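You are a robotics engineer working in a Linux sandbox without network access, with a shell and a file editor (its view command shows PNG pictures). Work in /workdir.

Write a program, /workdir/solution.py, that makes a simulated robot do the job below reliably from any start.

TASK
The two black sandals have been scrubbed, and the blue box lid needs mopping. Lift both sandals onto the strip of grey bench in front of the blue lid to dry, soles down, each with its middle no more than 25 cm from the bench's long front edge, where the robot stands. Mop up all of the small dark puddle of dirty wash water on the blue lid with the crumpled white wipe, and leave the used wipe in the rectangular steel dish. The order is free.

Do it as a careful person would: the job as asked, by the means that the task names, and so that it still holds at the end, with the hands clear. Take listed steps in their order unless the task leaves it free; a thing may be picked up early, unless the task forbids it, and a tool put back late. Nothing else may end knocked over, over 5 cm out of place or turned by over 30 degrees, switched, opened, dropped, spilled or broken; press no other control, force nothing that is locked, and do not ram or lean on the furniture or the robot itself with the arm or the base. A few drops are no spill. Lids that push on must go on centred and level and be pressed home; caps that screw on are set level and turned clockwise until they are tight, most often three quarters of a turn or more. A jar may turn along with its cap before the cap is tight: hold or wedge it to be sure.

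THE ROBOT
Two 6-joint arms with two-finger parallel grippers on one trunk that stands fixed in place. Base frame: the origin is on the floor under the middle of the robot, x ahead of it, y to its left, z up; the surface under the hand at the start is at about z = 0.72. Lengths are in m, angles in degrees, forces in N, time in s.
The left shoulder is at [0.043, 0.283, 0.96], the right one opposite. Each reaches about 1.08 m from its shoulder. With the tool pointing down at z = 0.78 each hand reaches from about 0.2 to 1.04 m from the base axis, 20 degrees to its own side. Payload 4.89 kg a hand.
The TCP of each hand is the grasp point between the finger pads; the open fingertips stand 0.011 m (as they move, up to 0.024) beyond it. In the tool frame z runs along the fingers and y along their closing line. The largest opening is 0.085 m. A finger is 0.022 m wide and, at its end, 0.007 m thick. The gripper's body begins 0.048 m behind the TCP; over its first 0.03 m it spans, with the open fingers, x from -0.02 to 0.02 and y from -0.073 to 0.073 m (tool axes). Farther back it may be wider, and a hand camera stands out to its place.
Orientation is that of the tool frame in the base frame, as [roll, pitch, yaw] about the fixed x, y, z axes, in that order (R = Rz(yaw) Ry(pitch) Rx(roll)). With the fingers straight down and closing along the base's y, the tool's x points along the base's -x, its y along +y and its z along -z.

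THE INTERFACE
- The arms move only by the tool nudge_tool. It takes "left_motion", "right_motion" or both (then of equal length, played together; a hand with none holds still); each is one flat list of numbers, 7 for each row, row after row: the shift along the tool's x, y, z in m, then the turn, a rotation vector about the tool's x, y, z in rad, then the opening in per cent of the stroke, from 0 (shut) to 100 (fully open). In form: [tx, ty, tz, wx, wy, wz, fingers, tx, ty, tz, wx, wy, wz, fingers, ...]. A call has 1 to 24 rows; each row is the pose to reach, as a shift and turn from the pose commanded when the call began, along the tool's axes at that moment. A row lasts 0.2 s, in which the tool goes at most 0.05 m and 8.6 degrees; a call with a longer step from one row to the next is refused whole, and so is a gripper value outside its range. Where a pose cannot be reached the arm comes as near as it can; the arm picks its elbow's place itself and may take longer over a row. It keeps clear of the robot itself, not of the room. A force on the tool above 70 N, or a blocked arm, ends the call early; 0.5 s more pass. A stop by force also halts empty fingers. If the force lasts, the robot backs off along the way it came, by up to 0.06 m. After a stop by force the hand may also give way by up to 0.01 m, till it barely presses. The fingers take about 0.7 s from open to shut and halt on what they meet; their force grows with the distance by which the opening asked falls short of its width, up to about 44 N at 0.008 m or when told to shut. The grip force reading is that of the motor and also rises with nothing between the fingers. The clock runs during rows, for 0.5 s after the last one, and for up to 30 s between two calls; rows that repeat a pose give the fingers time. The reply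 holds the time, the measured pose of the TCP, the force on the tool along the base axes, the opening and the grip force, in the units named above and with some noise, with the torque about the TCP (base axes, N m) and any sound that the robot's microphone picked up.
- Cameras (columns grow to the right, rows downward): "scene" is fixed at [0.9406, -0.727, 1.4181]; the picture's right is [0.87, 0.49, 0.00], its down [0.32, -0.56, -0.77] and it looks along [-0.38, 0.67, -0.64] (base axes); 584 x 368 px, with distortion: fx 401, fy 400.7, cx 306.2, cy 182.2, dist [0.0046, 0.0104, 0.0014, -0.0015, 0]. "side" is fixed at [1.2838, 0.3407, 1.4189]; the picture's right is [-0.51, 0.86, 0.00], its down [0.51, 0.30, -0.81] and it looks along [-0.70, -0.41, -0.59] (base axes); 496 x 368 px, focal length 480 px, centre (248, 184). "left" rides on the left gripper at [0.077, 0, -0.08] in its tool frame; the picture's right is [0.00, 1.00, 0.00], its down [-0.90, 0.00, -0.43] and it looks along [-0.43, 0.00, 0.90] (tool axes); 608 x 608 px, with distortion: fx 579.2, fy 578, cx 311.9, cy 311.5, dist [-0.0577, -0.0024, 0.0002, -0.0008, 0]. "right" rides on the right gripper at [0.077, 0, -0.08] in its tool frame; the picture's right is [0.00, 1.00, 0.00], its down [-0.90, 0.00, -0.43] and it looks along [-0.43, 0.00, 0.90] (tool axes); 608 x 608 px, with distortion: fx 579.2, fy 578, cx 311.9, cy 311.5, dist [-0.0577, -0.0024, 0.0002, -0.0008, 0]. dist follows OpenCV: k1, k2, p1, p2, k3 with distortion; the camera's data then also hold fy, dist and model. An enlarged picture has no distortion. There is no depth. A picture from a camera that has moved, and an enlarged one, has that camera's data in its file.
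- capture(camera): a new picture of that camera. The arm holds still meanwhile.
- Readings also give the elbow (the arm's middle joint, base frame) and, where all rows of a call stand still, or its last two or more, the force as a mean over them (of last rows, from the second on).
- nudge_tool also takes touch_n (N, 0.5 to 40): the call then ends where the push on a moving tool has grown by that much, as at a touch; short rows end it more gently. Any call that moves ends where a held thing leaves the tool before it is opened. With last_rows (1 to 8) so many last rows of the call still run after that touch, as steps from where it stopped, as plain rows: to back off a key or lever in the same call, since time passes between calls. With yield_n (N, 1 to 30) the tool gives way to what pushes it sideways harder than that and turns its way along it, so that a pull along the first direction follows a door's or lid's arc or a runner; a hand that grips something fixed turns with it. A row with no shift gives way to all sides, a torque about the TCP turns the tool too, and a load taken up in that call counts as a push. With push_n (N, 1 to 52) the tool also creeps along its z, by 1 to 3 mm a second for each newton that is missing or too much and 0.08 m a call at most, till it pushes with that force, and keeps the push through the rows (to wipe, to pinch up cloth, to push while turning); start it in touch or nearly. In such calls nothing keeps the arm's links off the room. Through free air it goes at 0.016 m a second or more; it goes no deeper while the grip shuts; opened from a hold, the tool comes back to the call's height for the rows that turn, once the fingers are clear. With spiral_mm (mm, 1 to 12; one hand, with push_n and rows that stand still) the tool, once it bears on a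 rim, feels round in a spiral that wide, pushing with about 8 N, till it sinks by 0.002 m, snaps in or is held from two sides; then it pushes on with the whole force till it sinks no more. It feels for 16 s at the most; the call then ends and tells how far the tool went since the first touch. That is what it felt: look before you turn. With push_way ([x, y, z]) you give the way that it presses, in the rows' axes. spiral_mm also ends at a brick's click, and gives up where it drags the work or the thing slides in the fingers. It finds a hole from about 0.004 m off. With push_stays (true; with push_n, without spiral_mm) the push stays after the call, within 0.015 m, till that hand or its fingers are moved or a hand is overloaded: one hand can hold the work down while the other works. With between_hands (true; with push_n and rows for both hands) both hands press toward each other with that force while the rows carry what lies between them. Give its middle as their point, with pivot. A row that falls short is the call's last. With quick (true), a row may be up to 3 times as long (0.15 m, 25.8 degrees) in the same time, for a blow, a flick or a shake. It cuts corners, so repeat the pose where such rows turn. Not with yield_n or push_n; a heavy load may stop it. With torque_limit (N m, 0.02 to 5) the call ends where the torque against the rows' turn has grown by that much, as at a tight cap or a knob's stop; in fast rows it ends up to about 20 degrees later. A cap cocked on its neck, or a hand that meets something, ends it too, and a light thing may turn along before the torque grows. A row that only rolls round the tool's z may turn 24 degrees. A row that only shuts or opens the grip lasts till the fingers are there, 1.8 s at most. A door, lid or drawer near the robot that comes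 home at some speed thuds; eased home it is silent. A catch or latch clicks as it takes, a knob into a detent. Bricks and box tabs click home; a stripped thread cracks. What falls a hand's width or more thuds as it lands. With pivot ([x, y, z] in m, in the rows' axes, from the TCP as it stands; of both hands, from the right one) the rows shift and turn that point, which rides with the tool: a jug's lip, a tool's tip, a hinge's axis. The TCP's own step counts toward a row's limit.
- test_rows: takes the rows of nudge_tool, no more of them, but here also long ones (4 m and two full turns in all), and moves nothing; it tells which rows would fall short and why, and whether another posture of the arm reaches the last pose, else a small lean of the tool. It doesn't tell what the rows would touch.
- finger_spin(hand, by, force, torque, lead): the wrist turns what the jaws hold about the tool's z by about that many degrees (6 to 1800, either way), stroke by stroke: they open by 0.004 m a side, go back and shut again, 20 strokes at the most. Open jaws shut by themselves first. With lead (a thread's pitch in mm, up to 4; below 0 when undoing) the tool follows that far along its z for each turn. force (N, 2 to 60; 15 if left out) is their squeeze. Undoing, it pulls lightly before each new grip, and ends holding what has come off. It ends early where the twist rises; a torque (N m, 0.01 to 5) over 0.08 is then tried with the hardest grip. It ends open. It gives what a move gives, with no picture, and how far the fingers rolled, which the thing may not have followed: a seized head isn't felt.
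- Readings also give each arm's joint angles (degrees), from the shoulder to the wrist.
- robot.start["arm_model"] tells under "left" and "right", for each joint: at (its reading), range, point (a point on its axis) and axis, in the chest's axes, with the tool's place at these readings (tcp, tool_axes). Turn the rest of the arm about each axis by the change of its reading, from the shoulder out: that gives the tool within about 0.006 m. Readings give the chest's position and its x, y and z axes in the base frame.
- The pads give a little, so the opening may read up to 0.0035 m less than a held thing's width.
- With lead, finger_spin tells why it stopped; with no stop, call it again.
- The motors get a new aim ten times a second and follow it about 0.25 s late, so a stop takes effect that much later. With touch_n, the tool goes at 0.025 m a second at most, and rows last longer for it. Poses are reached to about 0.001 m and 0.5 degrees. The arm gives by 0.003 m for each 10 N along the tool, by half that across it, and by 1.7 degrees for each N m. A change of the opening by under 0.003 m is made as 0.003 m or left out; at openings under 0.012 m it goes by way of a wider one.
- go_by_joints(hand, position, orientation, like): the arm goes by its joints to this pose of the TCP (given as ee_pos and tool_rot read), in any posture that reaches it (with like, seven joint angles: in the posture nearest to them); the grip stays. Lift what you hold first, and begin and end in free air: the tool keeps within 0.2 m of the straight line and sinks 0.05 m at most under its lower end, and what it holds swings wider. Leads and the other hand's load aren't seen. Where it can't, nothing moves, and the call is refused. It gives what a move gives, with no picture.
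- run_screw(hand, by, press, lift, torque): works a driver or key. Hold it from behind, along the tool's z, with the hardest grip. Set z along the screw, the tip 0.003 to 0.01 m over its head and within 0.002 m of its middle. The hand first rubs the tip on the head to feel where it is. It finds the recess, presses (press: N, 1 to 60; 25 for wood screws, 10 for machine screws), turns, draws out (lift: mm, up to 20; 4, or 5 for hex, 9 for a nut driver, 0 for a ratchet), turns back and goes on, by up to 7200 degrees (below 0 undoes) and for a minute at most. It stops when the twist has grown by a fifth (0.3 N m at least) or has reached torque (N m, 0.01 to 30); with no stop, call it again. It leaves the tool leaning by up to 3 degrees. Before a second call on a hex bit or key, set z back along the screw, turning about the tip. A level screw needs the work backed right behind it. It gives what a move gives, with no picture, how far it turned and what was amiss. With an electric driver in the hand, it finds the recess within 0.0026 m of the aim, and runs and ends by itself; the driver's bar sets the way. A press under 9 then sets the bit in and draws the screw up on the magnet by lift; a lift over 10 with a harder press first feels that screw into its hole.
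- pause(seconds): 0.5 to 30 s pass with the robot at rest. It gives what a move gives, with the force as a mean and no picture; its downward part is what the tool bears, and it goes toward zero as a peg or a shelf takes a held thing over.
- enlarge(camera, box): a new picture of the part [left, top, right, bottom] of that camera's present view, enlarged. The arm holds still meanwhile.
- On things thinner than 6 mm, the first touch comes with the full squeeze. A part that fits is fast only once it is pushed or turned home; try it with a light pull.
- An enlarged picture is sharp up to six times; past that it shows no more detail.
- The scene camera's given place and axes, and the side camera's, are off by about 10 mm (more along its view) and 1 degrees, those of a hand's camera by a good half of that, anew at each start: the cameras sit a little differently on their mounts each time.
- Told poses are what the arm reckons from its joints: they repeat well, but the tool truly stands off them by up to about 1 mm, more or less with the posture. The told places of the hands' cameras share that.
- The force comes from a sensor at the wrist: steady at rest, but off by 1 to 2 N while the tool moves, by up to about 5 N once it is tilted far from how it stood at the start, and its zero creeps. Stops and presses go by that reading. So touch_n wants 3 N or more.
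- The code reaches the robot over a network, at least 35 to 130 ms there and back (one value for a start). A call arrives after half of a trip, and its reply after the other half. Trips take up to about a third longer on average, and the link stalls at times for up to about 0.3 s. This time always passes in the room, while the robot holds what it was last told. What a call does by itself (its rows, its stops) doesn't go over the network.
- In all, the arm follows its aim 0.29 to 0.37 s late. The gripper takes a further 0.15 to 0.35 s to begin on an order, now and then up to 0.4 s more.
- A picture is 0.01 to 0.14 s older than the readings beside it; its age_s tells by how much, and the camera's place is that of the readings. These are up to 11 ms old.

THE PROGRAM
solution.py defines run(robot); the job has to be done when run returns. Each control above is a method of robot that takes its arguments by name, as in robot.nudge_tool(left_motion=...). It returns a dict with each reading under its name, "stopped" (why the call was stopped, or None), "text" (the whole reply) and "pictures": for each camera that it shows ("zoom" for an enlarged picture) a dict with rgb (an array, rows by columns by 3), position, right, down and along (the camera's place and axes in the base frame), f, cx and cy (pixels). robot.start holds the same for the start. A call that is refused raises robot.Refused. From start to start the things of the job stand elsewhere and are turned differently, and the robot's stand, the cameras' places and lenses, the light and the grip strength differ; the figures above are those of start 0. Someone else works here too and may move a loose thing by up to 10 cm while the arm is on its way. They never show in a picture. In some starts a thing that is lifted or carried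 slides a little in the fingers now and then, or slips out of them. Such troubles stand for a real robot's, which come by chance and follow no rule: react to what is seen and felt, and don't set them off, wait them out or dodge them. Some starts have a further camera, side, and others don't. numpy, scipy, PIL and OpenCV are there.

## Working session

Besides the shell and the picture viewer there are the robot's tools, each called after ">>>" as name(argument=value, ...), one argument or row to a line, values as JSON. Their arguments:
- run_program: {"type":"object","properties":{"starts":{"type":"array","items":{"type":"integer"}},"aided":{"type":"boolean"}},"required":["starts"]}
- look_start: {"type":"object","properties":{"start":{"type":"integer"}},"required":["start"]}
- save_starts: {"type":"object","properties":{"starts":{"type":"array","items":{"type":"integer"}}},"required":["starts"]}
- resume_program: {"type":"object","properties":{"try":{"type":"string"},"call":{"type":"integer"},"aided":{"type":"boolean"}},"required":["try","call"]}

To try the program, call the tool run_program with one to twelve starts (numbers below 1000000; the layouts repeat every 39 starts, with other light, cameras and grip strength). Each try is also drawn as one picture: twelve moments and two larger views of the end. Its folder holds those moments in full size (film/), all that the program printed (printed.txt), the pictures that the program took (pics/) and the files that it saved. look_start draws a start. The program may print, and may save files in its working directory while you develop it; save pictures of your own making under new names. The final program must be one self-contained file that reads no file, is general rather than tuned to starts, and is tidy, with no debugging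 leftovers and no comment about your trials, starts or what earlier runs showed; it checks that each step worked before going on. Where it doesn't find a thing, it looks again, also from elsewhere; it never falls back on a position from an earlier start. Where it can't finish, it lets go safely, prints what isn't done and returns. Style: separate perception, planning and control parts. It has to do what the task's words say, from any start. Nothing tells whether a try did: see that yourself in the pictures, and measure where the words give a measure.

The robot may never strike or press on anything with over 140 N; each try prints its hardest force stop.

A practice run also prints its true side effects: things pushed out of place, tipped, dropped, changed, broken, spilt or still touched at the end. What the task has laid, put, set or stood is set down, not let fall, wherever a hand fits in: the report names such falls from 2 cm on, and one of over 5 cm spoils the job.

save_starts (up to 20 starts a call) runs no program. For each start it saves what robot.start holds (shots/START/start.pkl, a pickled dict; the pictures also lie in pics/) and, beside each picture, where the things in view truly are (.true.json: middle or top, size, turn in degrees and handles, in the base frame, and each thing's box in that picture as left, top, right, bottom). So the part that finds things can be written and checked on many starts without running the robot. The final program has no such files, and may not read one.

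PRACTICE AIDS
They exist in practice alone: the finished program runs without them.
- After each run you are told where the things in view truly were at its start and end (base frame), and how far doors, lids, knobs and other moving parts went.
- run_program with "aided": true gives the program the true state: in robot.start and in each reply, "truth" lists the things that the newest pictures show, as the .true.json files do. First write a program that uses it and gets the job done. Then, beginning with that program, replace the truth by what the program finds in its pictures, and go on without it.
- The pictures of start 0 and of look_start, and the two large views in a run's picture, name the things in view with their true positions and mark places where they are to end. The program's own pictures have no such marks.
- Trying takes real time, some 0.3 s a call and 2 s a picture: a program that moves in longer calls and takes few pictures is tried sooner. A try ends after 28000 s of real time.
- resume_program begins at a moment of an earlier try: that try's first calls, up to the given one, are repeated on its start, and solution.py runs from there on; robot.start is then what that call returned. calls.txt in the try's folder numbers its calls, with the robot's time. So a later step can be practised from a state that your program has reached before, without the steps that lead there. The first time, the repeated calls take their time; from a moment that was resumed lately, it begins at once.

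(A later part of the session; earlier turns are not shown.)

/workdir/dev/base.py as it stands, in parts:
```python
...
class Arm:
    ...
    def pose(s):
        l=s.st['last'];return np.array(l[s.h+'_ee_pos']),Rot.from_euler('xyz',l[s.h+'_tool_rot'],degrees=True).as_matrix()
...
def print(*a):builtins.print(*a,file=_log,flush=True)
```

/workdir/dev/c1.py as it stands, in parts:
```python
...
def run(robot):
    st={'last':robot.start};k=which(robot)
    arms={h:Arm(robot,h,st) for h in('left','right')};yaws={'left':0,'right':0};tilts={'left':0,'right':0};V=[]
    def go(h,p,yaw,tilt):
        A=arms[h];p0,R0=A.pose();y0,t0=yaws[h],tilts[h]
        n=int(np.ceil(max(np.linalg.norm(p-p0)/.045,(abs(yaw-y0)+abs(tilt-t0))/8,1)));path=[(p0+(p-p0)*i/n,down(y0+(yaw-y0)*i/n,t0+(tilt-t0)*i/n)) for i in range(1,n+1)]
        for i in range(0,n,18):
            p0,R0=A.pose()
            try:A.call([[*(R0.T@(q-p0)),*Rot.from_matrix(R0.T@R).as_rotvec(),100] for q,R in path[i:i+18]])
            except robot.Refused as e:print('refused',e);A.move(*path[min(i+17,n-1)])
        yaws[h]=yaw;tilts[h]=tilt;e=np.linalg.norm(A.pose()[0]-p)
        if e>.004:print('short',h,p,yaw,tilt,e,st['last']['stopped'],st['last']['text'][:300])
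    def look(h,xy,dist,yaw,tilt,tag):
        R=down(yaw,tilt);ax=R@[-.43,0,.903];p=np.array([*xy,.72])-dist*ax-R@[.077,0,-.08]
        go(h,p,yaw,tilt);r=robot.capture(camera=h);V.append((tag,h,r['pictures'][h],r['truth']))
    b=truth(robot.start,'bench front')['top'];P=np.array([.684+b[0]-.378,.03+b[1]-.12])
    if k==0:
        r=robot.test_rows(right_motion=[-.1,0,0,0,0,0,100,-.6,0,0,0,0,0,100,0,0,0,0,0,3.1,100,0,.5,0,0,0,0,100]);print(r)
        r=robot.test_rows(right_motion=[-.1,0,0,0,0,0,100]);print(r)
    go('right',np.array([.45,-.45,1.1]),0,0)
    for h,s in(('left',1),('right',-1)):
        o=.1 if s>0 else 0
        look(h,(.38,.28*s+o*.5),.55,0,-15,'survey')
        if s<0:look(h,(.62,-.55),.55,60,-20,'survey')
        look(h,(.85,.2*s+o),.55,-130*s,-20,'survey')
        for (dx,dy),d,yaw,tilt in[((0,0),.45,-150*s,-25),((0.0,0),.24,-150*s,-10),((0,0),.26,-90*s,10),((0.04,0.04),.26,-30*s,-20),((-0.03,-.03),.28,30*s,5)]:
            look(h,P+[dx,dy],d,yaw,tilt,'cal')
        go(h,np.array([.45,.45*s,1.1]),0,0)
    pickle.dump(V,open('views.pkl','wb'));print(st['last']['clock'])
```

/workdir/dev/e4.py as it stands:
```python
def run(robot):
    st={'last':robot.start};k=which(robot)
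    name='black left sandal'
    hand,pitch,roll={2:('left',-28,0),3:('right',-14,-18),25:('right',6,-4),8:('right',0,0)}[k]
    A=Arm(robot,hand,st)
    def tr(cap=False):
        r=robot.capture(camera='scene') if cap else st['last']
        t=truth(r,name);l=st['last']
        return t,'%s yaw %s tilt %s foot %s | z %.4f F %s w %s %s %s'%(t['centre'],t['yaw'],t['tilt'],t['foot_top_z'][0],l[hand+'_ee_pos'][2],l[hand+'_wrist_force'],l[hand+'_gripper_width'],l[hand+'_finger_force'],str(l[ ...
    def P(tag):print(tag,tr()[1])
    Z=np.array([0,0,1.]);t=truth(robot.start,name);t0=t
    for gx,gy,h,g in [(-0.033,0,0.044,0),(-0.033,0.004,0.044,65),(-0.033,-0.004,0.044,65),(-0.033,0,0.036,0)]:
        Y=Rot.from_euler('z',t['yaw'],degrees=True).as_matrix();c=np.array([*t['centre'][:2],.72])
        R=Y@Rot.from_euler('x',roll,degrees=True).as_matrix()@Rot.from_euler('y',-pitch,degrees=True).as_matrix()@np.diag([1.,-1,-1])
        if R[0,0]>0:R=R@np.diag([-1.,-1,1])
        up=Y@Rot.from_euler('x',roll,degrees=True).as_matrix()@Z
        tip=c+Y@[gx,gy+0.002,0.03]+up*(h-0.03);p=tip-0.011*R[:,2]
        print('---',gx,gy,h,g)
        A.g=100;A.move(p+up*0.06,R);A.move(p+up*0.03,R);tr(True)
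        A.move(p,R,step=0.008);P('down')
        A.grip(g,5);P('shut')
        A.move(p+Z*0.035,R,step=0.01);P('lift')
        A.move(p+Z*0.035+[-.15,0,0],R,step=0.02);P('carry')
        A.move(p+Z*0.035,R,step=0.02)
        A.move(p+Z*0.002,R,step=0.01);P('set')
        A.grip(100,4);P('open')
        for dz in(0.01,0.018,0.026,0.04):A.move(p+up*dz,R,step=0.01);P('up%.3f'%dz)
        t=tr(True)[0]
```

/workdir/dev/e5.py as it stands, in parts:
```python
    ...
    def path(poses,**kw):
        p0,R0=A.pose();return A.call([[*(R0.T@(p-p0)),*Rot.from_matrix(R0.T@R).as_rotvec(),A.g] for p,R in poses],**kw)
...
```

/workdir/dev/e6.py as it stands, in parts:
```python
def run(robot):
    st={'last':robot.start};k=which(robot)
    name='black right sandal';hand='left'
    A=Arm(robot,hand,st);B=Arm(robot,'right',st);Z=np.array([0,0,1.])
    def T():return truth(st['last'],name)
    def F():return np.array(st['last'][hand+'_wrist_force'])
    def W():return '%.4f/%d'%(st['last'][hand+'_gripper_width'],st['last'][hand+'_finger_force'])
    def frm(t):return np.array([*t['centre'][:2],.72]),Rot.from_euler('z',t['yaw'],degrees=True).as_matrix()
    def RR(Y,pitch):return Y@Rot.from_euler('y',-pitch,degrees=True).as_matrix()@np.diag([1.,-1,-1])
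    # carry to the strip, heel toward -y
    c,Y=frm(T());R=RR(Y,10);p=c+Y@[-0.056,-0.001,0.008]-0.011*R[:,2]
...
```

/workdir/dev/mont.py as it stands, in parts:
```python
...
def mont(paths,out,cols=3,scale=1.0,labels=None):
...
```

View /workdir/view/a.png

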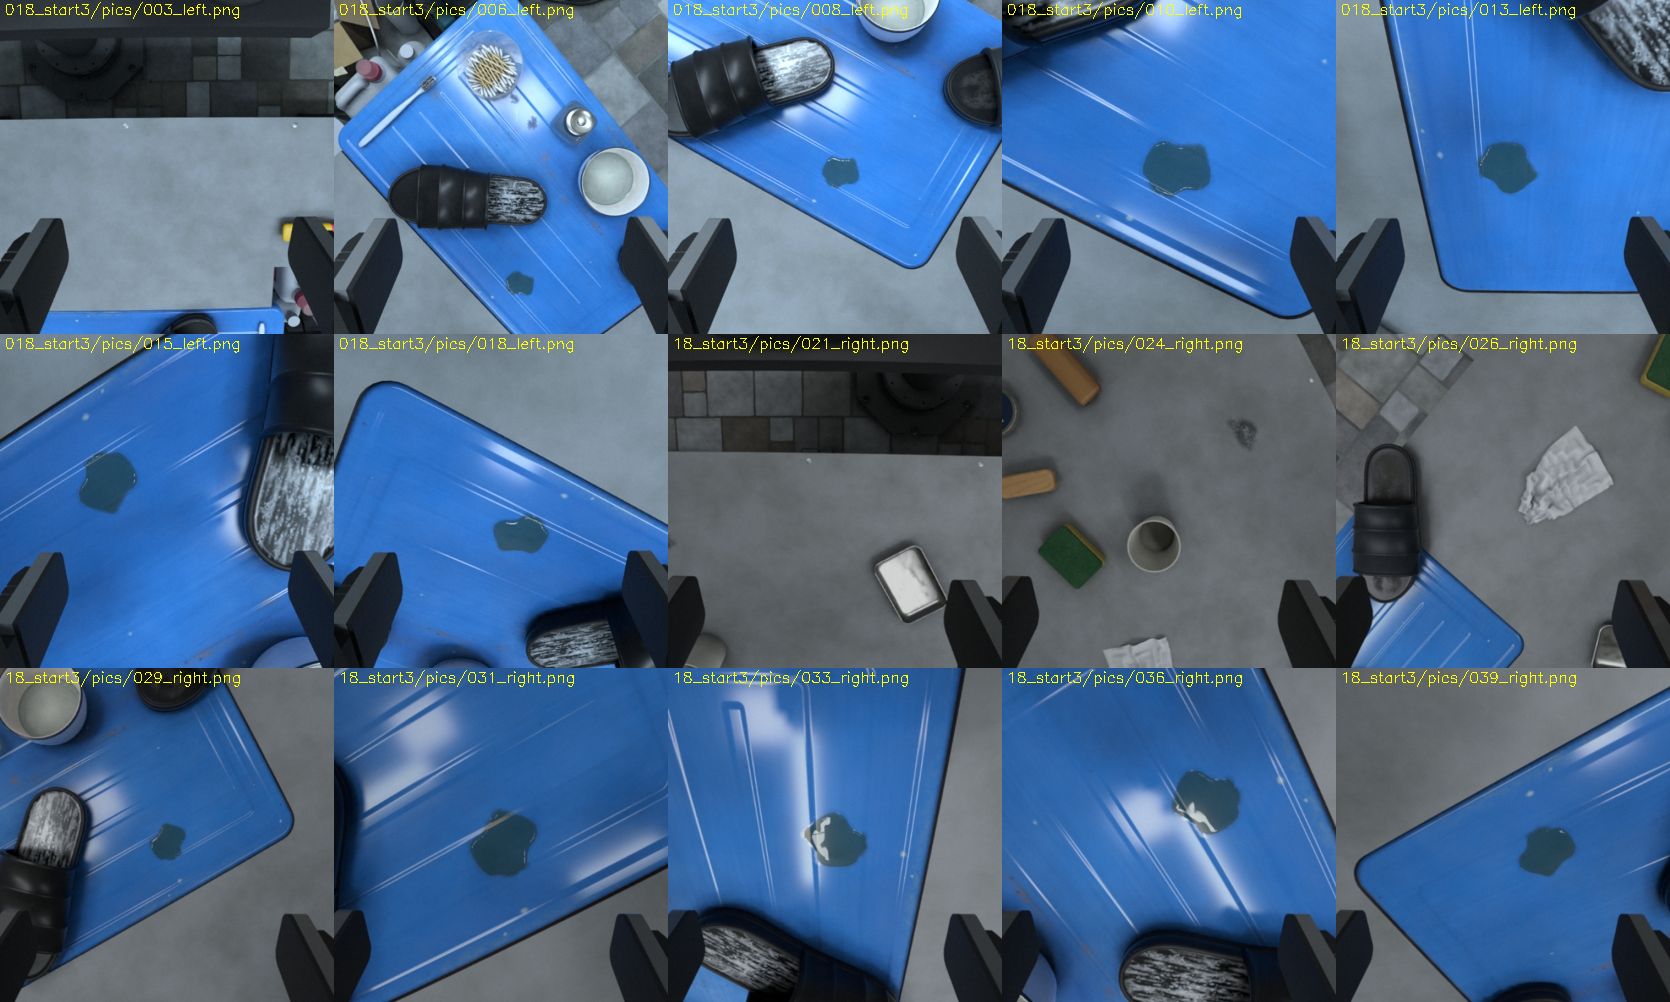

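```bash
cd /workdir && cat > src/0_head.py <<'EOF'
"""Set two sandals on the bench strip, mop the puddle on the lid, leave the wipe in the dish.

Lengths are in m, angles in degrees, forces in N. A flat pose is (x, y, yaw) on the bench.
"""

import itertools
from dataclasses import dataclass

import cv2
import numpy as np
from scipy import ndimage, signal
from scipy.interpolate import PchipInterpolator
from scipy.optimize import least_squares
from scipy.spatial.transform import Rotation

TOP = 0.72                      # height of the bench and of the lid
UP = np.array([0.0, 0.0, 1.0])
SIDES = {"left": 1, "right": -1}


def heading(yaw):
    """Level unit vector at this yaw."""
    return np.array([np.cos(np.radians(yaw)), np.sin(np.radians(yaw)), 0.0])


def bearing(vector):
    return np.degrees(np.arctan2(vector[1], vector[0]))


def nearest_turn(yaw, reference, period=360.0):
    """The angle that equals yaw up to whole periods and lies nearest to the reference."""
    return reference + (yaw - reference + period / 2) % period - period / 2


def placed(points, pose):
    """Base-frame places of a thing's own points (z over the bench) when it lies at a flat pose."""
    axes = np.array([heading(pose[2]), heading(pose[2] + 90), UP])
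    return np.asarray(points) @ axes + [pose[0], pose[1], TOP]

EOF
cat > dev/per0.py <<'EOF'
exec(open('src/0_head.py').read())
import pickle,sys,glob
sys.path.insert(0,'dev');from mont import mont
np.set_printoptions(precision=4,suppress=True,linewidth=170)
@dataclass
class Grid:
    low: np.ndarray
    shape: tuple
    cell: float
    @classmethod
    def around(cls,centre,half,cell):
        n=np.round(np.broadcast_to(half,2)/cell).astype(int)
        return cls(np.asarray(centre[:2])-n*cell,tuple(2*n+1),cell)
    def points(self,z=TOP):
        i,j=np.indices(self.shape)
        return np.stack([self.low[0]+i*self.cell,self.low[1]+j*self.cell,np.full(self.shape,z)],-1)
    def place(self,index):return self.low+np.asarray(index)*self.cell
class View:
    def __init__(s,p,mount):
        s.rgb=p['rgb'];s.p=p;s.mount=mount;s.A=np.c_[p['right'],p['down'],p['along']]
    def frame(s):return s.p['position']+s.A@s.mount[:3],s.A@Rotation.from_rotvec(s.mount[3:]).as_matrix()
    def project(s,X):
        o,R=s.frame();p=s.p;q=(X-o)@R;x=q[...,0]/q[...,2];y=q[...,1]/q[...,2];r2=x*x+y*y;k1,k2,p1,p2,k3=p['dist'];t=1+k1*r2+k2*r2*r2
        uv=np.stack([p['f']*(x*t+2*p1*x*y+p2*(r2+2*x*x))+p['cx'],p['fy']*(y*t+p1*(r2+2*y*y)+2*p2*x*y)+p['cy']],-1);uv[(r2>1)|(q[...,2]<0)]=-100;return uv
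    def flat(s,g,z=TOP):
        uv=s.project(g.points(z)).astype('f');u,v=uv[...,0],uv[...,1]
        ok=(u>1)&(u<606)&(v>1)&(v<606)&~((v>385)&(abs(u-312)>135))
        return cv2.remap(s.rgb,u,v,1),ok
if __name__=='__main__':
    G=Grid.around((.65,-.05),np.array([.55,.8]),.004);ims=[]
    for d in sorted(glob.glob('runs/018_start*')):
        V=pickle.load(open(d+'/views.pkl','rb'));acc=np.zeros((*G.shape,3));n=np.zeros(G.shape)
        for tag,h,p,t in V:
            if tag!='survey':continue
            im,ok=View(p,np.zeros(6)).flat(G);acc+=im*ok[...,None];n+=ok
        ims.append((acc/np.maximum(n,1)[...,None]).astype('uint8')[...,::-1])
    mont(ims,'view/a.png',3,1.2)
EOF
python3 dev/per0.py
```

```text
(no output)
```

View /workdir/view/a.png

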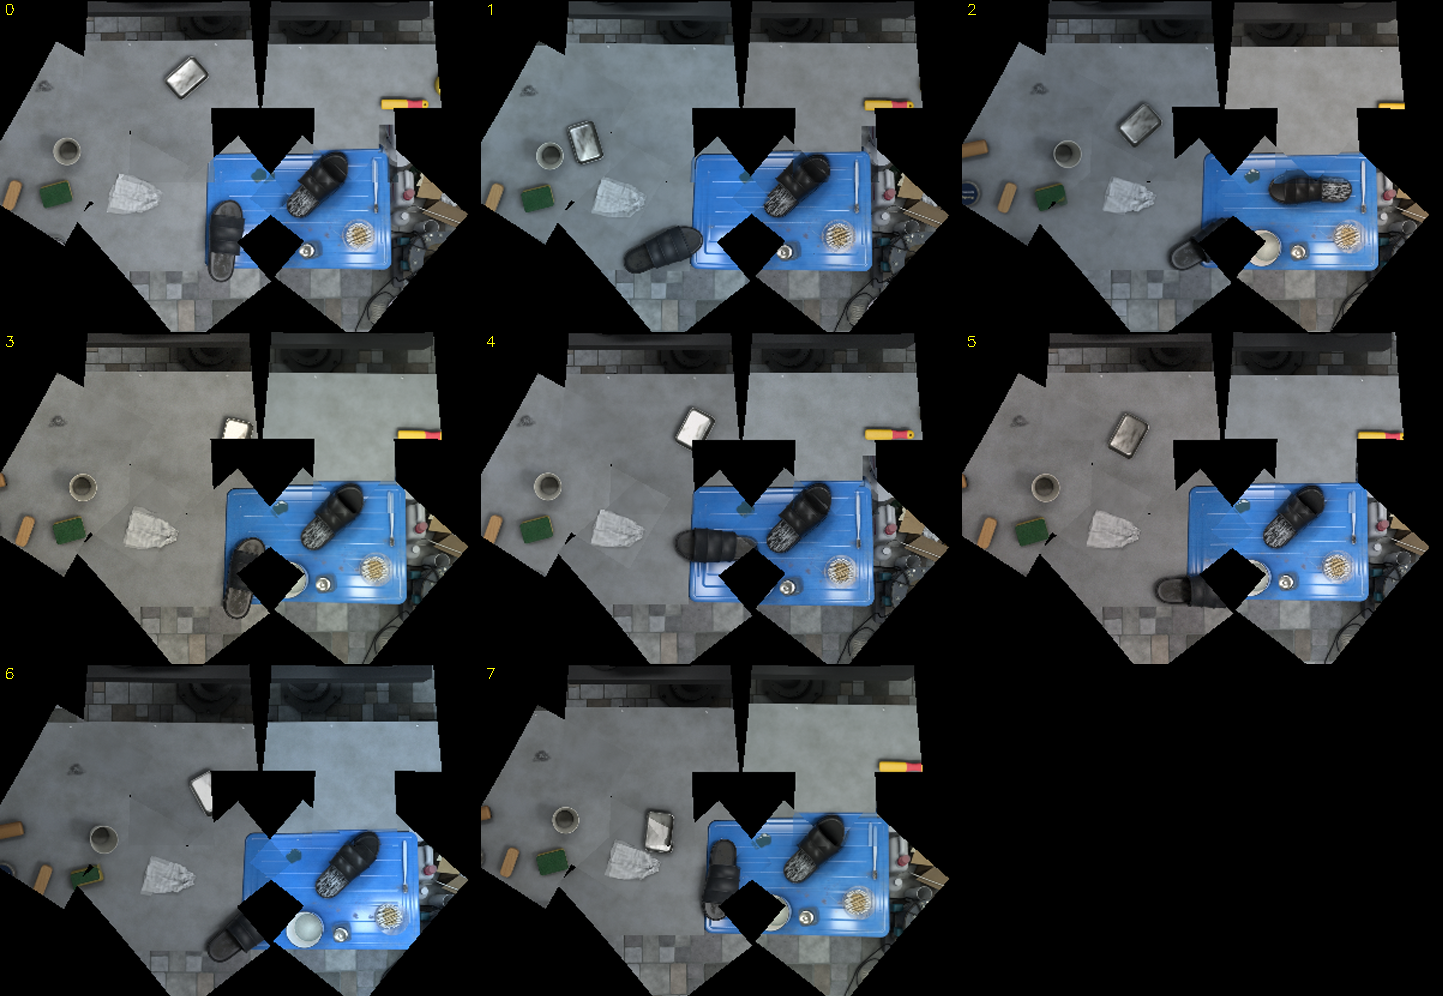

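```bash
cd /workdir && cat > src/1a_view.py <<'EOF'

# ------------------------------------------------------------------------------------------------
# Perception
# ------------------------------------------------------------------------------------------------

@dataclass
class Grid:
    """A raster on the bench: rows run along x, columns along y."""
    low: np.ndarray
    shape: tuple
    cell: float

    @classmethod
    def around(cls, centre, half_size, cell):
        half = np.round(np.broadcast_to(half_size, 2) / cell).astype(int)
        return cls(np.asarray(centre[:2]) - half * cell, tuple(2 * half + 1), cell)

    def points(self, height=0.0):
        xy = self.place(np.stack(np.indices(self.shape), -1))
        return np.dstack([xy, np.full(self.shape, TOP + height)])

    def place(self, index):
        return self.low + np.asarray(index) * self.cell

    def index(self, points):
        return (np.asarray(points)[..., :2] - self.low) / self.cell

    def sample(self, raster, points):
        index = np.moveaxis(self.index(points), -1, 0)
        return ndimage.map_coordinates(raster, index, order=1, mode="nearest")

    def fill(self, outline):
        mask = np.zeros(self.shape, np.uint8)
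        cv2.fillPoly(mask, [np.round(self.index(outline)[:, ::-1]).astype(np.int32)], 1)
        return mask > 0

    def disc(self, radius):
        size = 2 * max(1, round(radius / self.cell)) + 1
        return cv2.getStructuringElement(cv2.MORPH_ELLIPSE, (size, size))


WORKSPACE = Grid.around((0.68, -0.02), (0.56, 0.78), 0.004)


class View:
    """A picture of a hand's camera. mount: that camera's shift and turn from its told place."""

    def __init__(self, picture, mount):
        self.rgb = picture["rgb"].astype(np.float32)
        self.picture = picture
        self.mount = mount
        self.told_axes = np.c_[picture["right"], picture["down"], picture["along"]]

    def frame(self, mount=None):
        mount = self.mount if mount is None else mount
        return (self.picture["position"] + self.told_axes @ mount[:3],
                self.told_axes @ Rotation.from_rotvec(mount[3:]).as_matrix())

    def project(self, points, mount=None):
        origin, axes = self.frame(mount)
        local = (points - origin) @ axes
        depth = np.maximum(local[..., 2], 1e-3)
        x, y = np.clip(local[..., 0] / depth, -1, 1), np.clip(local[..., 1] / depth, -1, 1)
        lens = self.picture
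        k1, k2, p1, p2, k3 = lens.get("dist", np.zeros(5))
        r2 = x * x + y * y
        radial = 1 + r2 * (k1 + r2 * (k2 + r2 * k3))
        u = x * radial + 2 * p1 * x * y + p2 * (r2 + 2 * x * x)
        v = y * radial + 2 * p2 * x * y + p1 * (r2 + 2 * y * y)
        return np.stack([lens["f"] * u + lens["cx"], lens.get("fy", lens["f"]) * v + lens["cy"]], -1)

    def shows(self, pixels):
        """Which pixels lie in the picture and clear of the open fingers in its lower corners."""
        u, v = pixels[..., 0] / self.rgb.shape[1], pixels[..., 1] / self.rgb.shape[0]
        inside = (abs(u - 0.5) < 0.495) & (abs(v - 0.5) < 0.495)
        return inside & ~((v > 0.63) & (abs(u - 0.513) > 0.21))

    def colours(self, pixels, blur=0.7):
        pixels = pixels.astype(np.float32)
        smooth = cv2.GaussianBlur(self.rgb, (0, 0), blur)
        return cv2.remap(smooth, pixels[..., 0], pixels[..., 1], cv2.INTER_LINEAR,
                         borderMode=cv2.BORDER_REPLICATE) + 1.0

    def flatten(self, grid, height=0.0):
        """The picture laid out on the grid at this height, and the cells that it shows."""
        pixels = self.project(grid.points(height))
        pixels_a_cell = grid.cell * self.picture["f"] / (self.frame()[0][2] - TOP)
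        return self.colours(pixels, max(0.7, 0.35 * pixels_a_cell)), self.shows(pixels)


def blobs(mask):
    """The connected parts of a mask, largest first."""
    labels, _ = ndimage.label(mask)
    sizes = np.bincount(labels.ravel())[1:]
    return (labels == label + 1 for label in np.argsort(-sizes))


def morph(mask, operation, kernel):
    return cv2.morphologyEx(mask.astype(np.uint8), operation, kernel) > 0


def is_blue(image):
    red, green, blue = np.moveaxis(image, -1, 0)
    return (blue > 1.7 * red) & (blue > 1.3 * green) & (blue - red > 45)


def find_lid(views):
    """The corners of the blue lid, or None."""
    blue = np.zeros(WORKSPACE.shape, bool)
    for view in views:
        image, shown = view.flatten(WORKSPACE)
        blue |= is_blue(image) & shown
    lid = next(blobs(morph(blue, cv2.MORPH_OPEN, WORKSPACE.disc(0.008))), None)
    if lid is None or lid.sum() * WORKSPACE.cell ** 2 < 0.04:
        return None
    return WORKSPACE.place(cv2.boxPoints(cv2.minAreaRect(np.argwhere(lid).astype(np.float32))))


def puddle_likeness(image, shown):
    """0 to 1: dirty water takes more of the lid's blue than of its green, and is not black."""
    lid = is_blue(image) & shown
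    if lid.sum() < 50:
        return np.zeros(shown.shape)
    red, green, blue = np.moveaxis(image / np.median(image[lid], axis=0), -1, 0)
    tinted = np.clip((0.93 - blue / green) / 0.12, 0, 1)
    dimmed = np.clip((0.85 - blue) / 0.15, 0, 1)
    teal = np.clip((green / red - 0.58) / 0.1, 0, 1)
    return tinted * dimmed * teal * shown


def find_puddle(views, lid):
    """The puddle's middle, or None."""
    grid = Grid.around(lid.mean(axis=0), np.ptp(lid, axis=0) / 2, 0.002)
    total, count = np.zeros(grid.shape), np.zeros(grid.shape)
    for view in views:
        image, shown = view.flatten(grid)
        total += puddle_likeness(image, shown)
        count += shown
    likeness = cv2.GaussianBlur(total / np.maximum(count, 1) * grid.fill(lid), (0, 0), 0.008 / grid.cell)
    if likeness.max() < 0.4:
        return None
    peak = np.unravel_index(likeness.argmax(), grid.shape)
    blob = next(part for part in blobs(likeness > 0.5 * likeness.max()) if part[peak])
    return grid.place(np.argwhere(blob).mean(axis=0))


def puddle_outline(view, near):
    """Base-frame points round the puddle's edge as this view places it, or None."""
    grid = Grid.around(near, 0.065, 0.0005)
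    image, shown = view.flatten(grid)
    core = morph(puddle_likeness(image, shown) > 0.5, cv2.MORPH_OPEN, grid.disc(0.003))
    core = next(blobs(core), None)
    if core is None or core.sum() * grid.cell ** 2 < 3e-4:
        return None
    blueness = cv2.GaussianBlur(image[..., 2] - image[..., 1], (0, 0), 1.0)
    ring = morph(core, cv2.MORPH_DILATE, grid.disc(0.006))
    level = (np.median(blueness[core]) + np.median(blueness[ring & ~core])) / 2
    puddle = next(blobs(ring & (blueness < level)))
    edge = max(cv2.findContours(puddle.astype(np.uint8), cv2.RETR_EXTERNAL, cv2.CHAIN_APPROX_NONE)[0],
               key=len)[::4, 0, ::-1]
    if not shown[tuple(edge.T)].all():
        return None
    return np.c_[grid.place(edge), np.full(len(edge), TOP)]


def fit_mount(views, near):
    """The camera's mount that makes its views of the puddle agree, or None where they don't."""
    seen = [(view, edge) for view in views if (edge := puddle_outline(view, near)) is not None]
    if len(seen) < 4:
        return None
    rays = [(edge - view.frame()[0]) @ view.frame()[1] for view, edge in seen]

    def shape_terms(offsets):
        angles = np.arctan2(offsets[:, 1], offsets[:, 0])[:, None] * np.arange(1, 10)
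        return np.c_[np.ones(len(angles)), np.cos(angles), np.sin(angles)]

    def edge_points(mount):
        points = []
        for (view, _), ray in zip(seen, rays):
            origin, axes = view.frame(mount)
            ray = ray @ axes.T
            points.append((origin + ray * (TOP + PUDDLE_DEPTH - origin[2]) / ray[:, 2:])[:, :2])
        return points

    def scatter(mount):
        middles = np.array([points.mean(axis=0) for points in edge_points(mount)])
        return np.r_[(middles - middles.mean(axis=0)).ravel() / 0.001, mount / MOUNT_SPREAD]

    rough = least_squares(scatter, np.zeros(6), x_scale=0.01).x
    middle = np.vstack(edge_points(rough)).mean(axis=0)

    def misfit(values):
        offsets = np.vstack(edge_points(values[:6])) - middle
        radial = np.hypot(*offsets.T) - shape_terms(offsets) @ values[6:]
        return np.r_[radial / 0.0004, values[:6] / MOUNT_SPREAD]

    start = np.r_[rough, 0.02, np.zeros(18)]
    fit = least_squares(misfit, start, x_scale=0.01, loss="cauchy")
    return fit.x[:6] if np.median(abs(fit.fun)) < 2 else None

PUDDLE_DEPTH = 0.0005
MOUNT_SPREAD = np.repeat([0.006, 0.008], 3)
EOF
cat > dev/lib.py <<'EOF'
import glob as _g
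for _f in sorted(_g.glob('src/[01]*.py')):exec(compile(open(_f).read(),_f,'exec'))
import pickle,sys,glob,time
sys.path.insert(0,'dev');from mont import mont
np.set_printoptions(precision=4,suppress=True,linewidth=170)
def load(d):
    V=pickle.load(open(d+'/views.pkl','rb'));M={h:np.zeros(6) for h in SIDES}
    return [(tag,h,View(p,M[h]),{t['name']:t for t in tr}) for tag,h,p,tr in V],M
EOF
cat > dev/t1.py <<'EOF'
exec(open('dev/lib.py').read())
ims=[];MM={}
for d in sorted(glob.glob('runs/018_start*')):
    V,M=load(d);S=[v for tag,h,v,t in V];t0=time.time()
    o=np.array(V[0][3]['bench front']['top'][:2])-[.378,.12]
    lid=find_lid(S);P=find_puddle(S,lid);print(d,(lid-o).ravel(),P-o,time.time()-t0)
    for h in SIDES:
        C=[v for tag,hh,v,t in V if hh==h and tag=='cal'];t0=time.time()
        m=fit_mount(C,P);M[h][:]=m
        E=[puddle_outline(v,P) for v in C]
        print('  ',h,m[:3]*1000,np.degrees(m[3:]),np.array([(e.mean(0)[:2]-o)*1000 for e in E if e is not None]).round(1).tolist(),round(time.time()-t0,1))
        for v,e in zip(C,E):
            g=Grid.around(P,.04,.0005);im=v.flatten(g)[0][...,::-1].clip(0,255).astype('uint8').copy()
            if e is not None:
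                for i,j in g.index(e).round().astype(int):cv2.circle(im,(int(j),int(i)),1,(0,0,255),-1)
            ims.append(im)
    MM[d]=M
pickle.dump(MM,open('dev/mounts.pkl','wb'))
mont(ims,'view/a.png',10,.9)
EOF
python3 dev/t1.py
```

```text
runs/018_start0 [ 0.5871  0.4445  0.6063 -0.1704  1.0064 -0.1579  0.9872  0.457 ] [0.6803 0.0268] 0.2731919288635254
   left [ -0.2268  -6.8787 -11.2641] [-0.7287  0.4323  0.0546] [[681.6, 29.4], [681.4, 29.3], [681.4, 29.1], [681.7, 29.3], [682.0, 29.5]] 0.2
   right [-4.935   2.0353 -1.5295] [-0.7288 -0.4427  0.4755] [[681.4, 29.6], [684.0, 32.0], [680.9, 30.0], [681.4, 29.6], [681.6, 29.6]] 0.2
runs/018_start12 [ 0.5998  0.4475  0.6043 -0.1537  0.9994 -0.1508  0.9949  0.4504] [0.6809 0.0294] 0.24149608612060547
   left [0.3703 0.1038 4.1836] [ 0.3035 -0.0718 -0.0465] [[681.0, 28.8], [681.1, 28.9], [680.9, 28.5], [681.2, 28.8], [681.4, 29.2]] 0.2
   right [-4.7385  1.4667 -2.3522] [ 0.6893  0.8446 -0.3248] [[681.2, 29.4], [683.7, 32.1], [680.6, 29.6], [681.2, 29.3], [681.6, 29.5]] 0.2
runs/018_start17 [ 0.6   -0.156  0.992 -0.156  0.992  0.432  0.6    0.432] [0.6815 0.0265] 0.2149202823638916
   left [-4.8828 -7.3189 -3.5765] [ 0.3976 -0.3394  0.228 ] [[681.7, 29.9], [681.8, 30.0], [681.6, 29.5], [681.6, 30.0], [682.0, 30.3]] 0.2
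   right [-5.3341 -1.2594 -0.3763] [-0.0178  0.2019  0.2213] [[681.0, 29.8], [681.0, 30.3], [680.5, 30.2], [680.8, 30.1], [681.3, 30.0]] 0.2
runs/018_start19 [ 0.596 -0.15   1.    -0.15   1.     0.45   0.596  0.45 ] [0.6816 0.0287] 0.2290501594543457
   left [1.9231 1.881  0.1282] [-0.1562 -0.0576 -0.2538] [[681.1, 28.0], [680.9, 27.9], [681.0, 27.8], [681.1, 28.0], [681.3, 28.1]] 0.2
   right [5.8309 6.3172 3.9113] [-0.094   0.0476  0.4191] [[680.1, 30.9], [681.8, 32.4], [679.1, 31.3], [680.2, 30.8], [680.3, 30.9]] 0.2
runs/018_start21 [ 0.5874  0.4509  0.6007 -0.1513  1.0181 -0.1421  1.0048  0.4601] [0.6824 0.0305] 0.21698617935180664
   left [0.1814 6.888  2.3134] [-0.2809 -0.2941  0.1375] [[682.0, 29.2], [682.1, 29.0], [682.0, 28.9], [682.2, 29.1], [682.3, 29.3]] 0.2
   right [0.9109 3.0145 0.6657] [-0.1281 -0.1207  0.1321] [[681.5, 30.2], [681.8, 30.4], [680.3, 30.9], [681.5, 30.1], [682.1, 30.2]] 0.2
runs/018_start25 [ 0.596 -0.15   0.988 -0.15   0.988  0.45   0.596  0.45 ] [0.6794 0.0289] 0.21441340446472168
   left [ 4.7911 -0.5498 -3.4505] [ 0.0302  0.1795 -0.0263] [[680.4, 29.3], [680.0, 29.5], [680.5, 28.7], [680.4, 29.4], [680.3, 29.4]] 0.2
   right [ 1.9062  2.1487 12.2859] [-0.2559  0.3607  0.6214] [[680.1, 29.7], [681.8, 31.0], [679.1, 30.3], [680.1, 29.8], [680.6, 29.7]] 0.2
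runs/018_start3 [ 0.598 -0.16   0.998 -0.16   0.998  0.448  0.598  0.448] [0.6818 0.0306] 0.20706677436828613
   left [-1.6485  6.4272 -4.061 ] [ 0.4946 -0.1657  0.285 ] [[680.6, 29.6], [680.8, 29.2], [680.4, 29.3], [680.6, 29.3], [680.8, 29.7]] 0.2
   right [ 5.2996 -1.3425  7.195 ] [ 0.212  -0.0047 -0.783 ] [[680.6, 29.2], [680.5, 29.4], [678.9, 30.1], [679.6, 29.3], [680.6, 29.4]] 0.2
runs/018_start8 [ 0.592  0.458  0.592 -0.146  1.    -0.146  1.     0.458] [0.6824 0.031 ] 0.20903706550598145
   left [0.1132 4.8964 2.5655] [-0.4162  0.1942 -0.7393] [[680.9, 30.3], [680.7, 30.2], [680.9, 30.2], [680.9, 30.1], [681.3, 30.5]] 0.2
   right [  6.2552   3.7528 -12.1314] [ 0.2264 -0.1446 -0.249 ] [[681.5, 28.7], [681.9, 28.9], [679.7, 29.6], [681.5, 28.6], [682.1, 28.5]] 0.2
```

View /workdir/view/a.png

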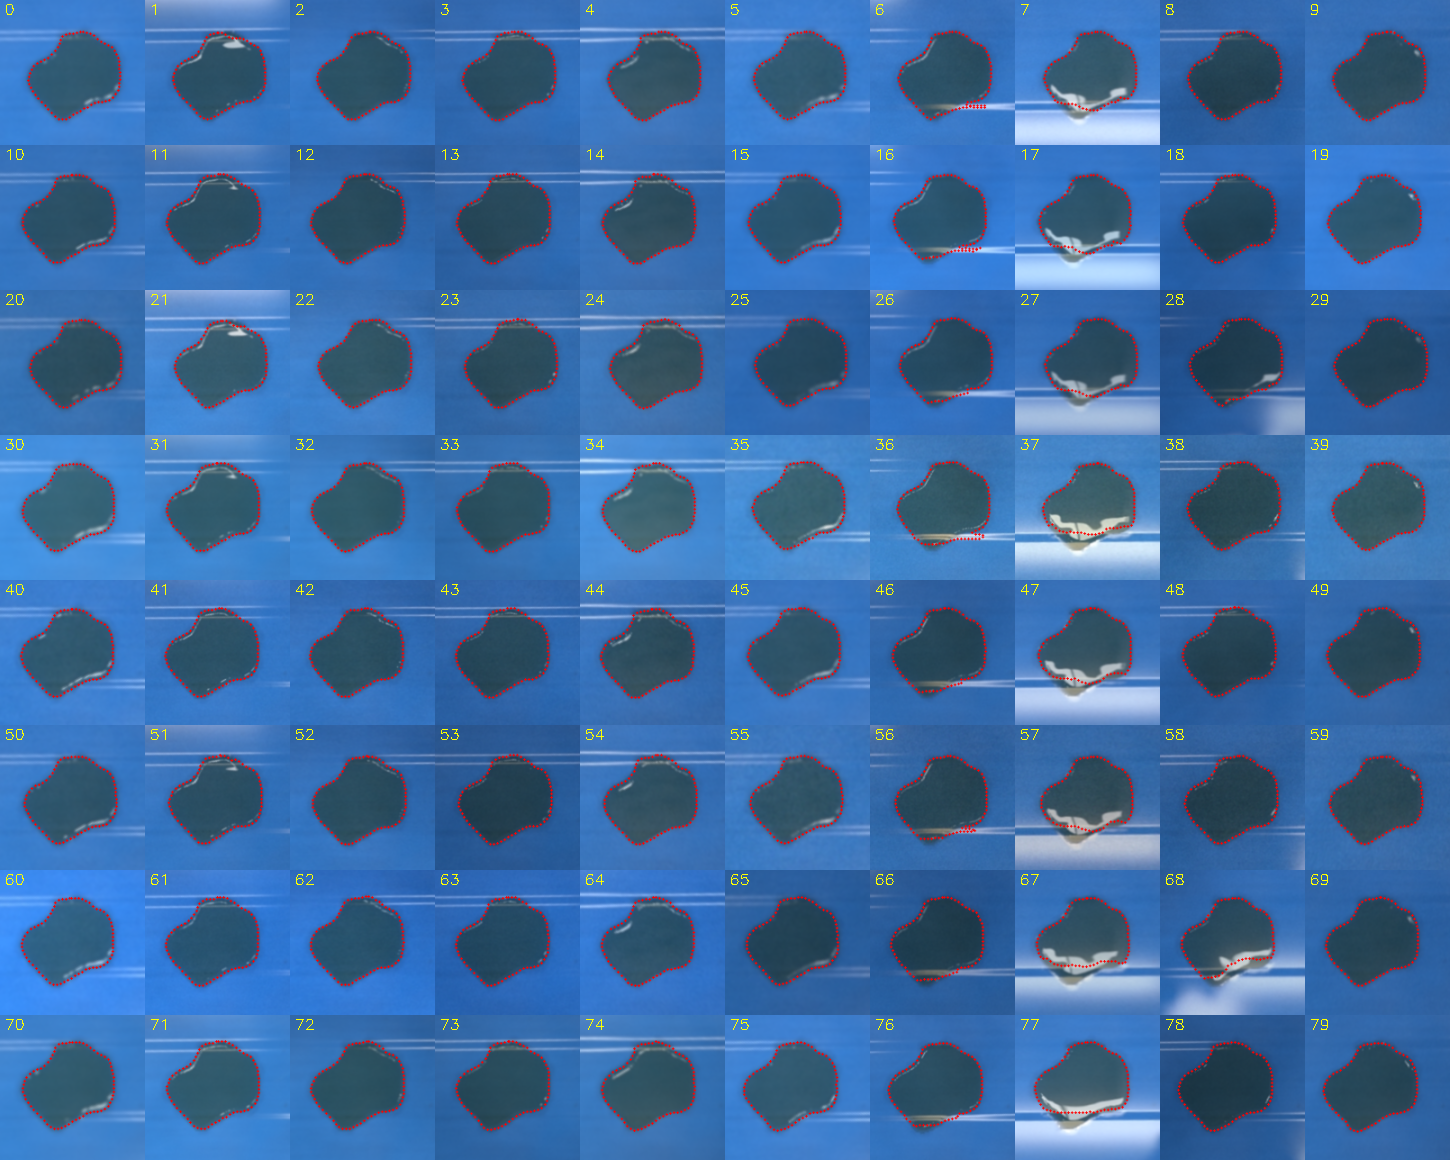

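```bash
cd /workdir && cat > dev/fit2.py <<'EOF'
exec(open('dev/lib.py').read())
MM=pickle.load(open('dev/mounts.pkl','rb'))
XS=np.array([-.135,-.132,-.122,-.105,-.08,-.04,0,.045,.08,.105,.122,.132,.135])
w0=np.array([.004,.014,.029,.038,.0405,.042,.046,.052,.049,.04,.029,.013,.002])
q0=np.r_[w0,0*w0,.024,[-.041,0,.0445,.079],[0,0,.049,.072],[.04,0,.053,.064],[.081,0,.053,.055],2.6,.015,.003]
def parts(q,m):
    t=q[26];rib=q[27:43].reshape(4,4);n=q[43];z0=q[44]
    xs=np.interp(np.linspace(0,12,37),np.arange(13),XS)
    w=PchipInterpolator(XS,q[:13])(xs);c=m*PchipInterpolator(XS,q[13:26])(xs);out=[]
    for a,b in[(0,16),(15,37)]:
        P=np.r_[np.c_[xs[a:b],c[a:b]+w[a:b]],np.c_[xs[a:b],c[a:b]-w[a:b]]]
        out.append(np.r_[np.c_[P,np.full(len(P),q[45])],np.c_[P,np.full(len(P),t)]])
    th=np.linspace(0,np.pi,25);cs=np.sign(np.cos(th))*abs(np.cos(th))**(2/n);sn=abs(np.sin(th))**(2/n)
    rings=[np.c_[np.full(25,x),m*y+a*cs,z0+(h-z0)*sn] for x,y,a,h in rib]
    for i in range(3):out.append(np.r_[rings[i],rings[i+1]])
    return out
def sil(view,PP,pose):
    P=np.vstack(PP);uv=view.project(placed(P,pose)).astype('f');off=np.cumsum([0]+[len(p) for p in PP])
    H=[off[i]+cv2.convexHull(uv[off[i]:off[i+1]],returnPoints=False)[:,0] for i in range(len(PP))]
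    E=[]
    for h in H:
        a,b=h,np.roll(h,-1);e=uv[b]-uv[a];L=np.hypot(*e.T)+1e-9;nr=np.c_[e[:,1],-e[:,0]]/L[:,None];E.append((a,b,L,nr))
    out=[]
    for i,(a,b,L,nr) in enumerate(E):
        cum=np.r_[0,np.cumsum(L)];s=np.arange(0,cum[-1],8.);k=np.searchsorted(cum,s,'right')-1;f=(s-cum[k])/L[k]
        p=uv[a[k]]*(1-f[:,None])+uv[b[k]]*f[:,None];ok=view.shows(p)
        for j,(a2,b2,L2,n2) in enumerate(E):
            if j!=i:ok&=((p[:,None]-uv[a2][None])*n2[None]).sum(2).max(1)>.3
        out.append(np.c_[a[k],b[k],f,p,nr[k]][ok])
    return np.vstack(out)
def edges(view,p,n,R):
    s=np.arange(-R-4,R+4.1,.5);c=view.colours(p[:,None]+n[:,None]*s[None,:,None]);v=(c[...,1]+c[...,2])/2
    k=np.r_[-np.ones(6),0,np.ones(6)]/6;g=ndimage.correlate1d(v,k,axis=1);m=ndimage.correlate1d(v,abs(k)/2,axis=1)
    st=(g/(m+25))[:,8:-8];i=st.argmax(1)
    fine=ndimage.gaussian_filter1d(v,1.5,axis=1,order=1)[:,8:-8];fine[abs(np.arange(st.shape[1])[None]-i[:,None])>4]=-9;j=fine.argmax(1)
    return s[8:-8][j],st.max(1)
data=[]
for d in sorted(glob.glob('runs/018_start*')):
    V,M=load(d)
    for h in M:M[h][:]=MM[d][h]
    for tag,h,v,T in V:
        for nm,m in(('black right sandal',1),('black left sandal',-1)):
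            if nm in T and v.shows(v.project(np.array(T[nm]['centre']))[None])[0]:data.append((v,np.r_[T[nm]['centre'][:2],T[nm]['yaw']],m))
print(len(data));q=q0.copy();D=np.zeros((len(data),3))
for it in range(4):
    obs=[]
    for (v,pose,m),dd in zip(data,D):
        S=sil(v,parts(q,m),pose+dd);off,st=edges(v,S[:,3:5],S[:,5:7],[10,6,4,4][it]);ok=st>.3;obs.append((S[ok],S[ok,3:5]+S[ok,5:7]*off[ok,None]))
    def one(P,v,pose,S,t):
        X=P[S[:,0].astype(int)]*(1-S[:,2:3])+P[S[:,1].astype(int)]*S[:,2:3];return ((v.project(placed(X,pose))-t)*S[:,5:7]).sum(1)
    def res(x):
        P={m:np.vstack(parts(x,m)) for m in(1,-1)}
        return np.r_[np.concatenate([one(P[m],v,pose+dd,S,t) for (v,pose,m),dd,(S,t) in zip(data,D,obs)]),(x-q0)/np.r_[np.full(43,.004),.5,.004,.002]]
    s=least_squares(res,q,loss='cauchy',x_scale=np.r_[np.full(43,.005),.5,.005,.005],max_nfev=15);q=s.x;print(np.median(abs(s.fun)))
    for i,((v,pose,m),(S,t)) in enumerate(zip(data,obs)):
        P=np.vstack(parts(q,m));D[i]=least_squares(lambda x:np.r_[one(P,v,pose+x,S,t),x/[.0003,.0003,.15]],D[i],loss='cauchy',x_scale=[.001,.001,.5]).x
print(XS,q[:13],q[13:26],q[26],q[27:43].reshape(4,4),q[43:],D.std(0),sep='\n')
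vis=[]
for (v,pose,m),dd,(S,t) in list(zip(data,D,obs))[::3][:6]:
    im=(np.clip(v.rgb[...,::-1]/220.,0,1)**.7*255).astype(np.uint8).copy()
    for x,y in sil(v,parts(q,m),pose+dd)[:,3:5].round().astype(int):cv2.circle(im,(x,y),1,(0,0,255),-1)
    vis.append(im)
mont(vis,'view/a.png',3,.9)
EOF
time python3 dev/fit2.py
```

```text
39
0.9518358110763803
0.42310743133287293
0.4068713485181267
0.4265313430485203
[-0.135 -0.132 -0.122 -0.105 -0.08  -0.04   0.     0.045  0.08   0.105  0.122  0.132  0.135]
[0.0046 0.015  0.0292 0.0384 0.0412 0.0416 0.0328 0.0522 0.0494 0.0411 0.0296 0.0137 0.0027]
[-0.001  -0.0008 -0.0007 -0.0009 -0.0011 -0.0029 -0.0118 -0.0029 -0.0004  0.0013  0.0039  0.0044  0.0041]
0.021731091866803397
[[-0.0382 -0.0017  0.0468  0.0794]
 [-0.0145 -0.0029  0.0475  0.0772]
 [ 0.0406 -0.0023  0.0539  0.0624]
 [ 0.0777 -0.0004  0.0535  0.0509]]
[2.508  0.0237 0.0012]
[0.0009 0.0006 0.3647]
real	0m10.416s
user	0m14.321s
sys	0m0.291s
```

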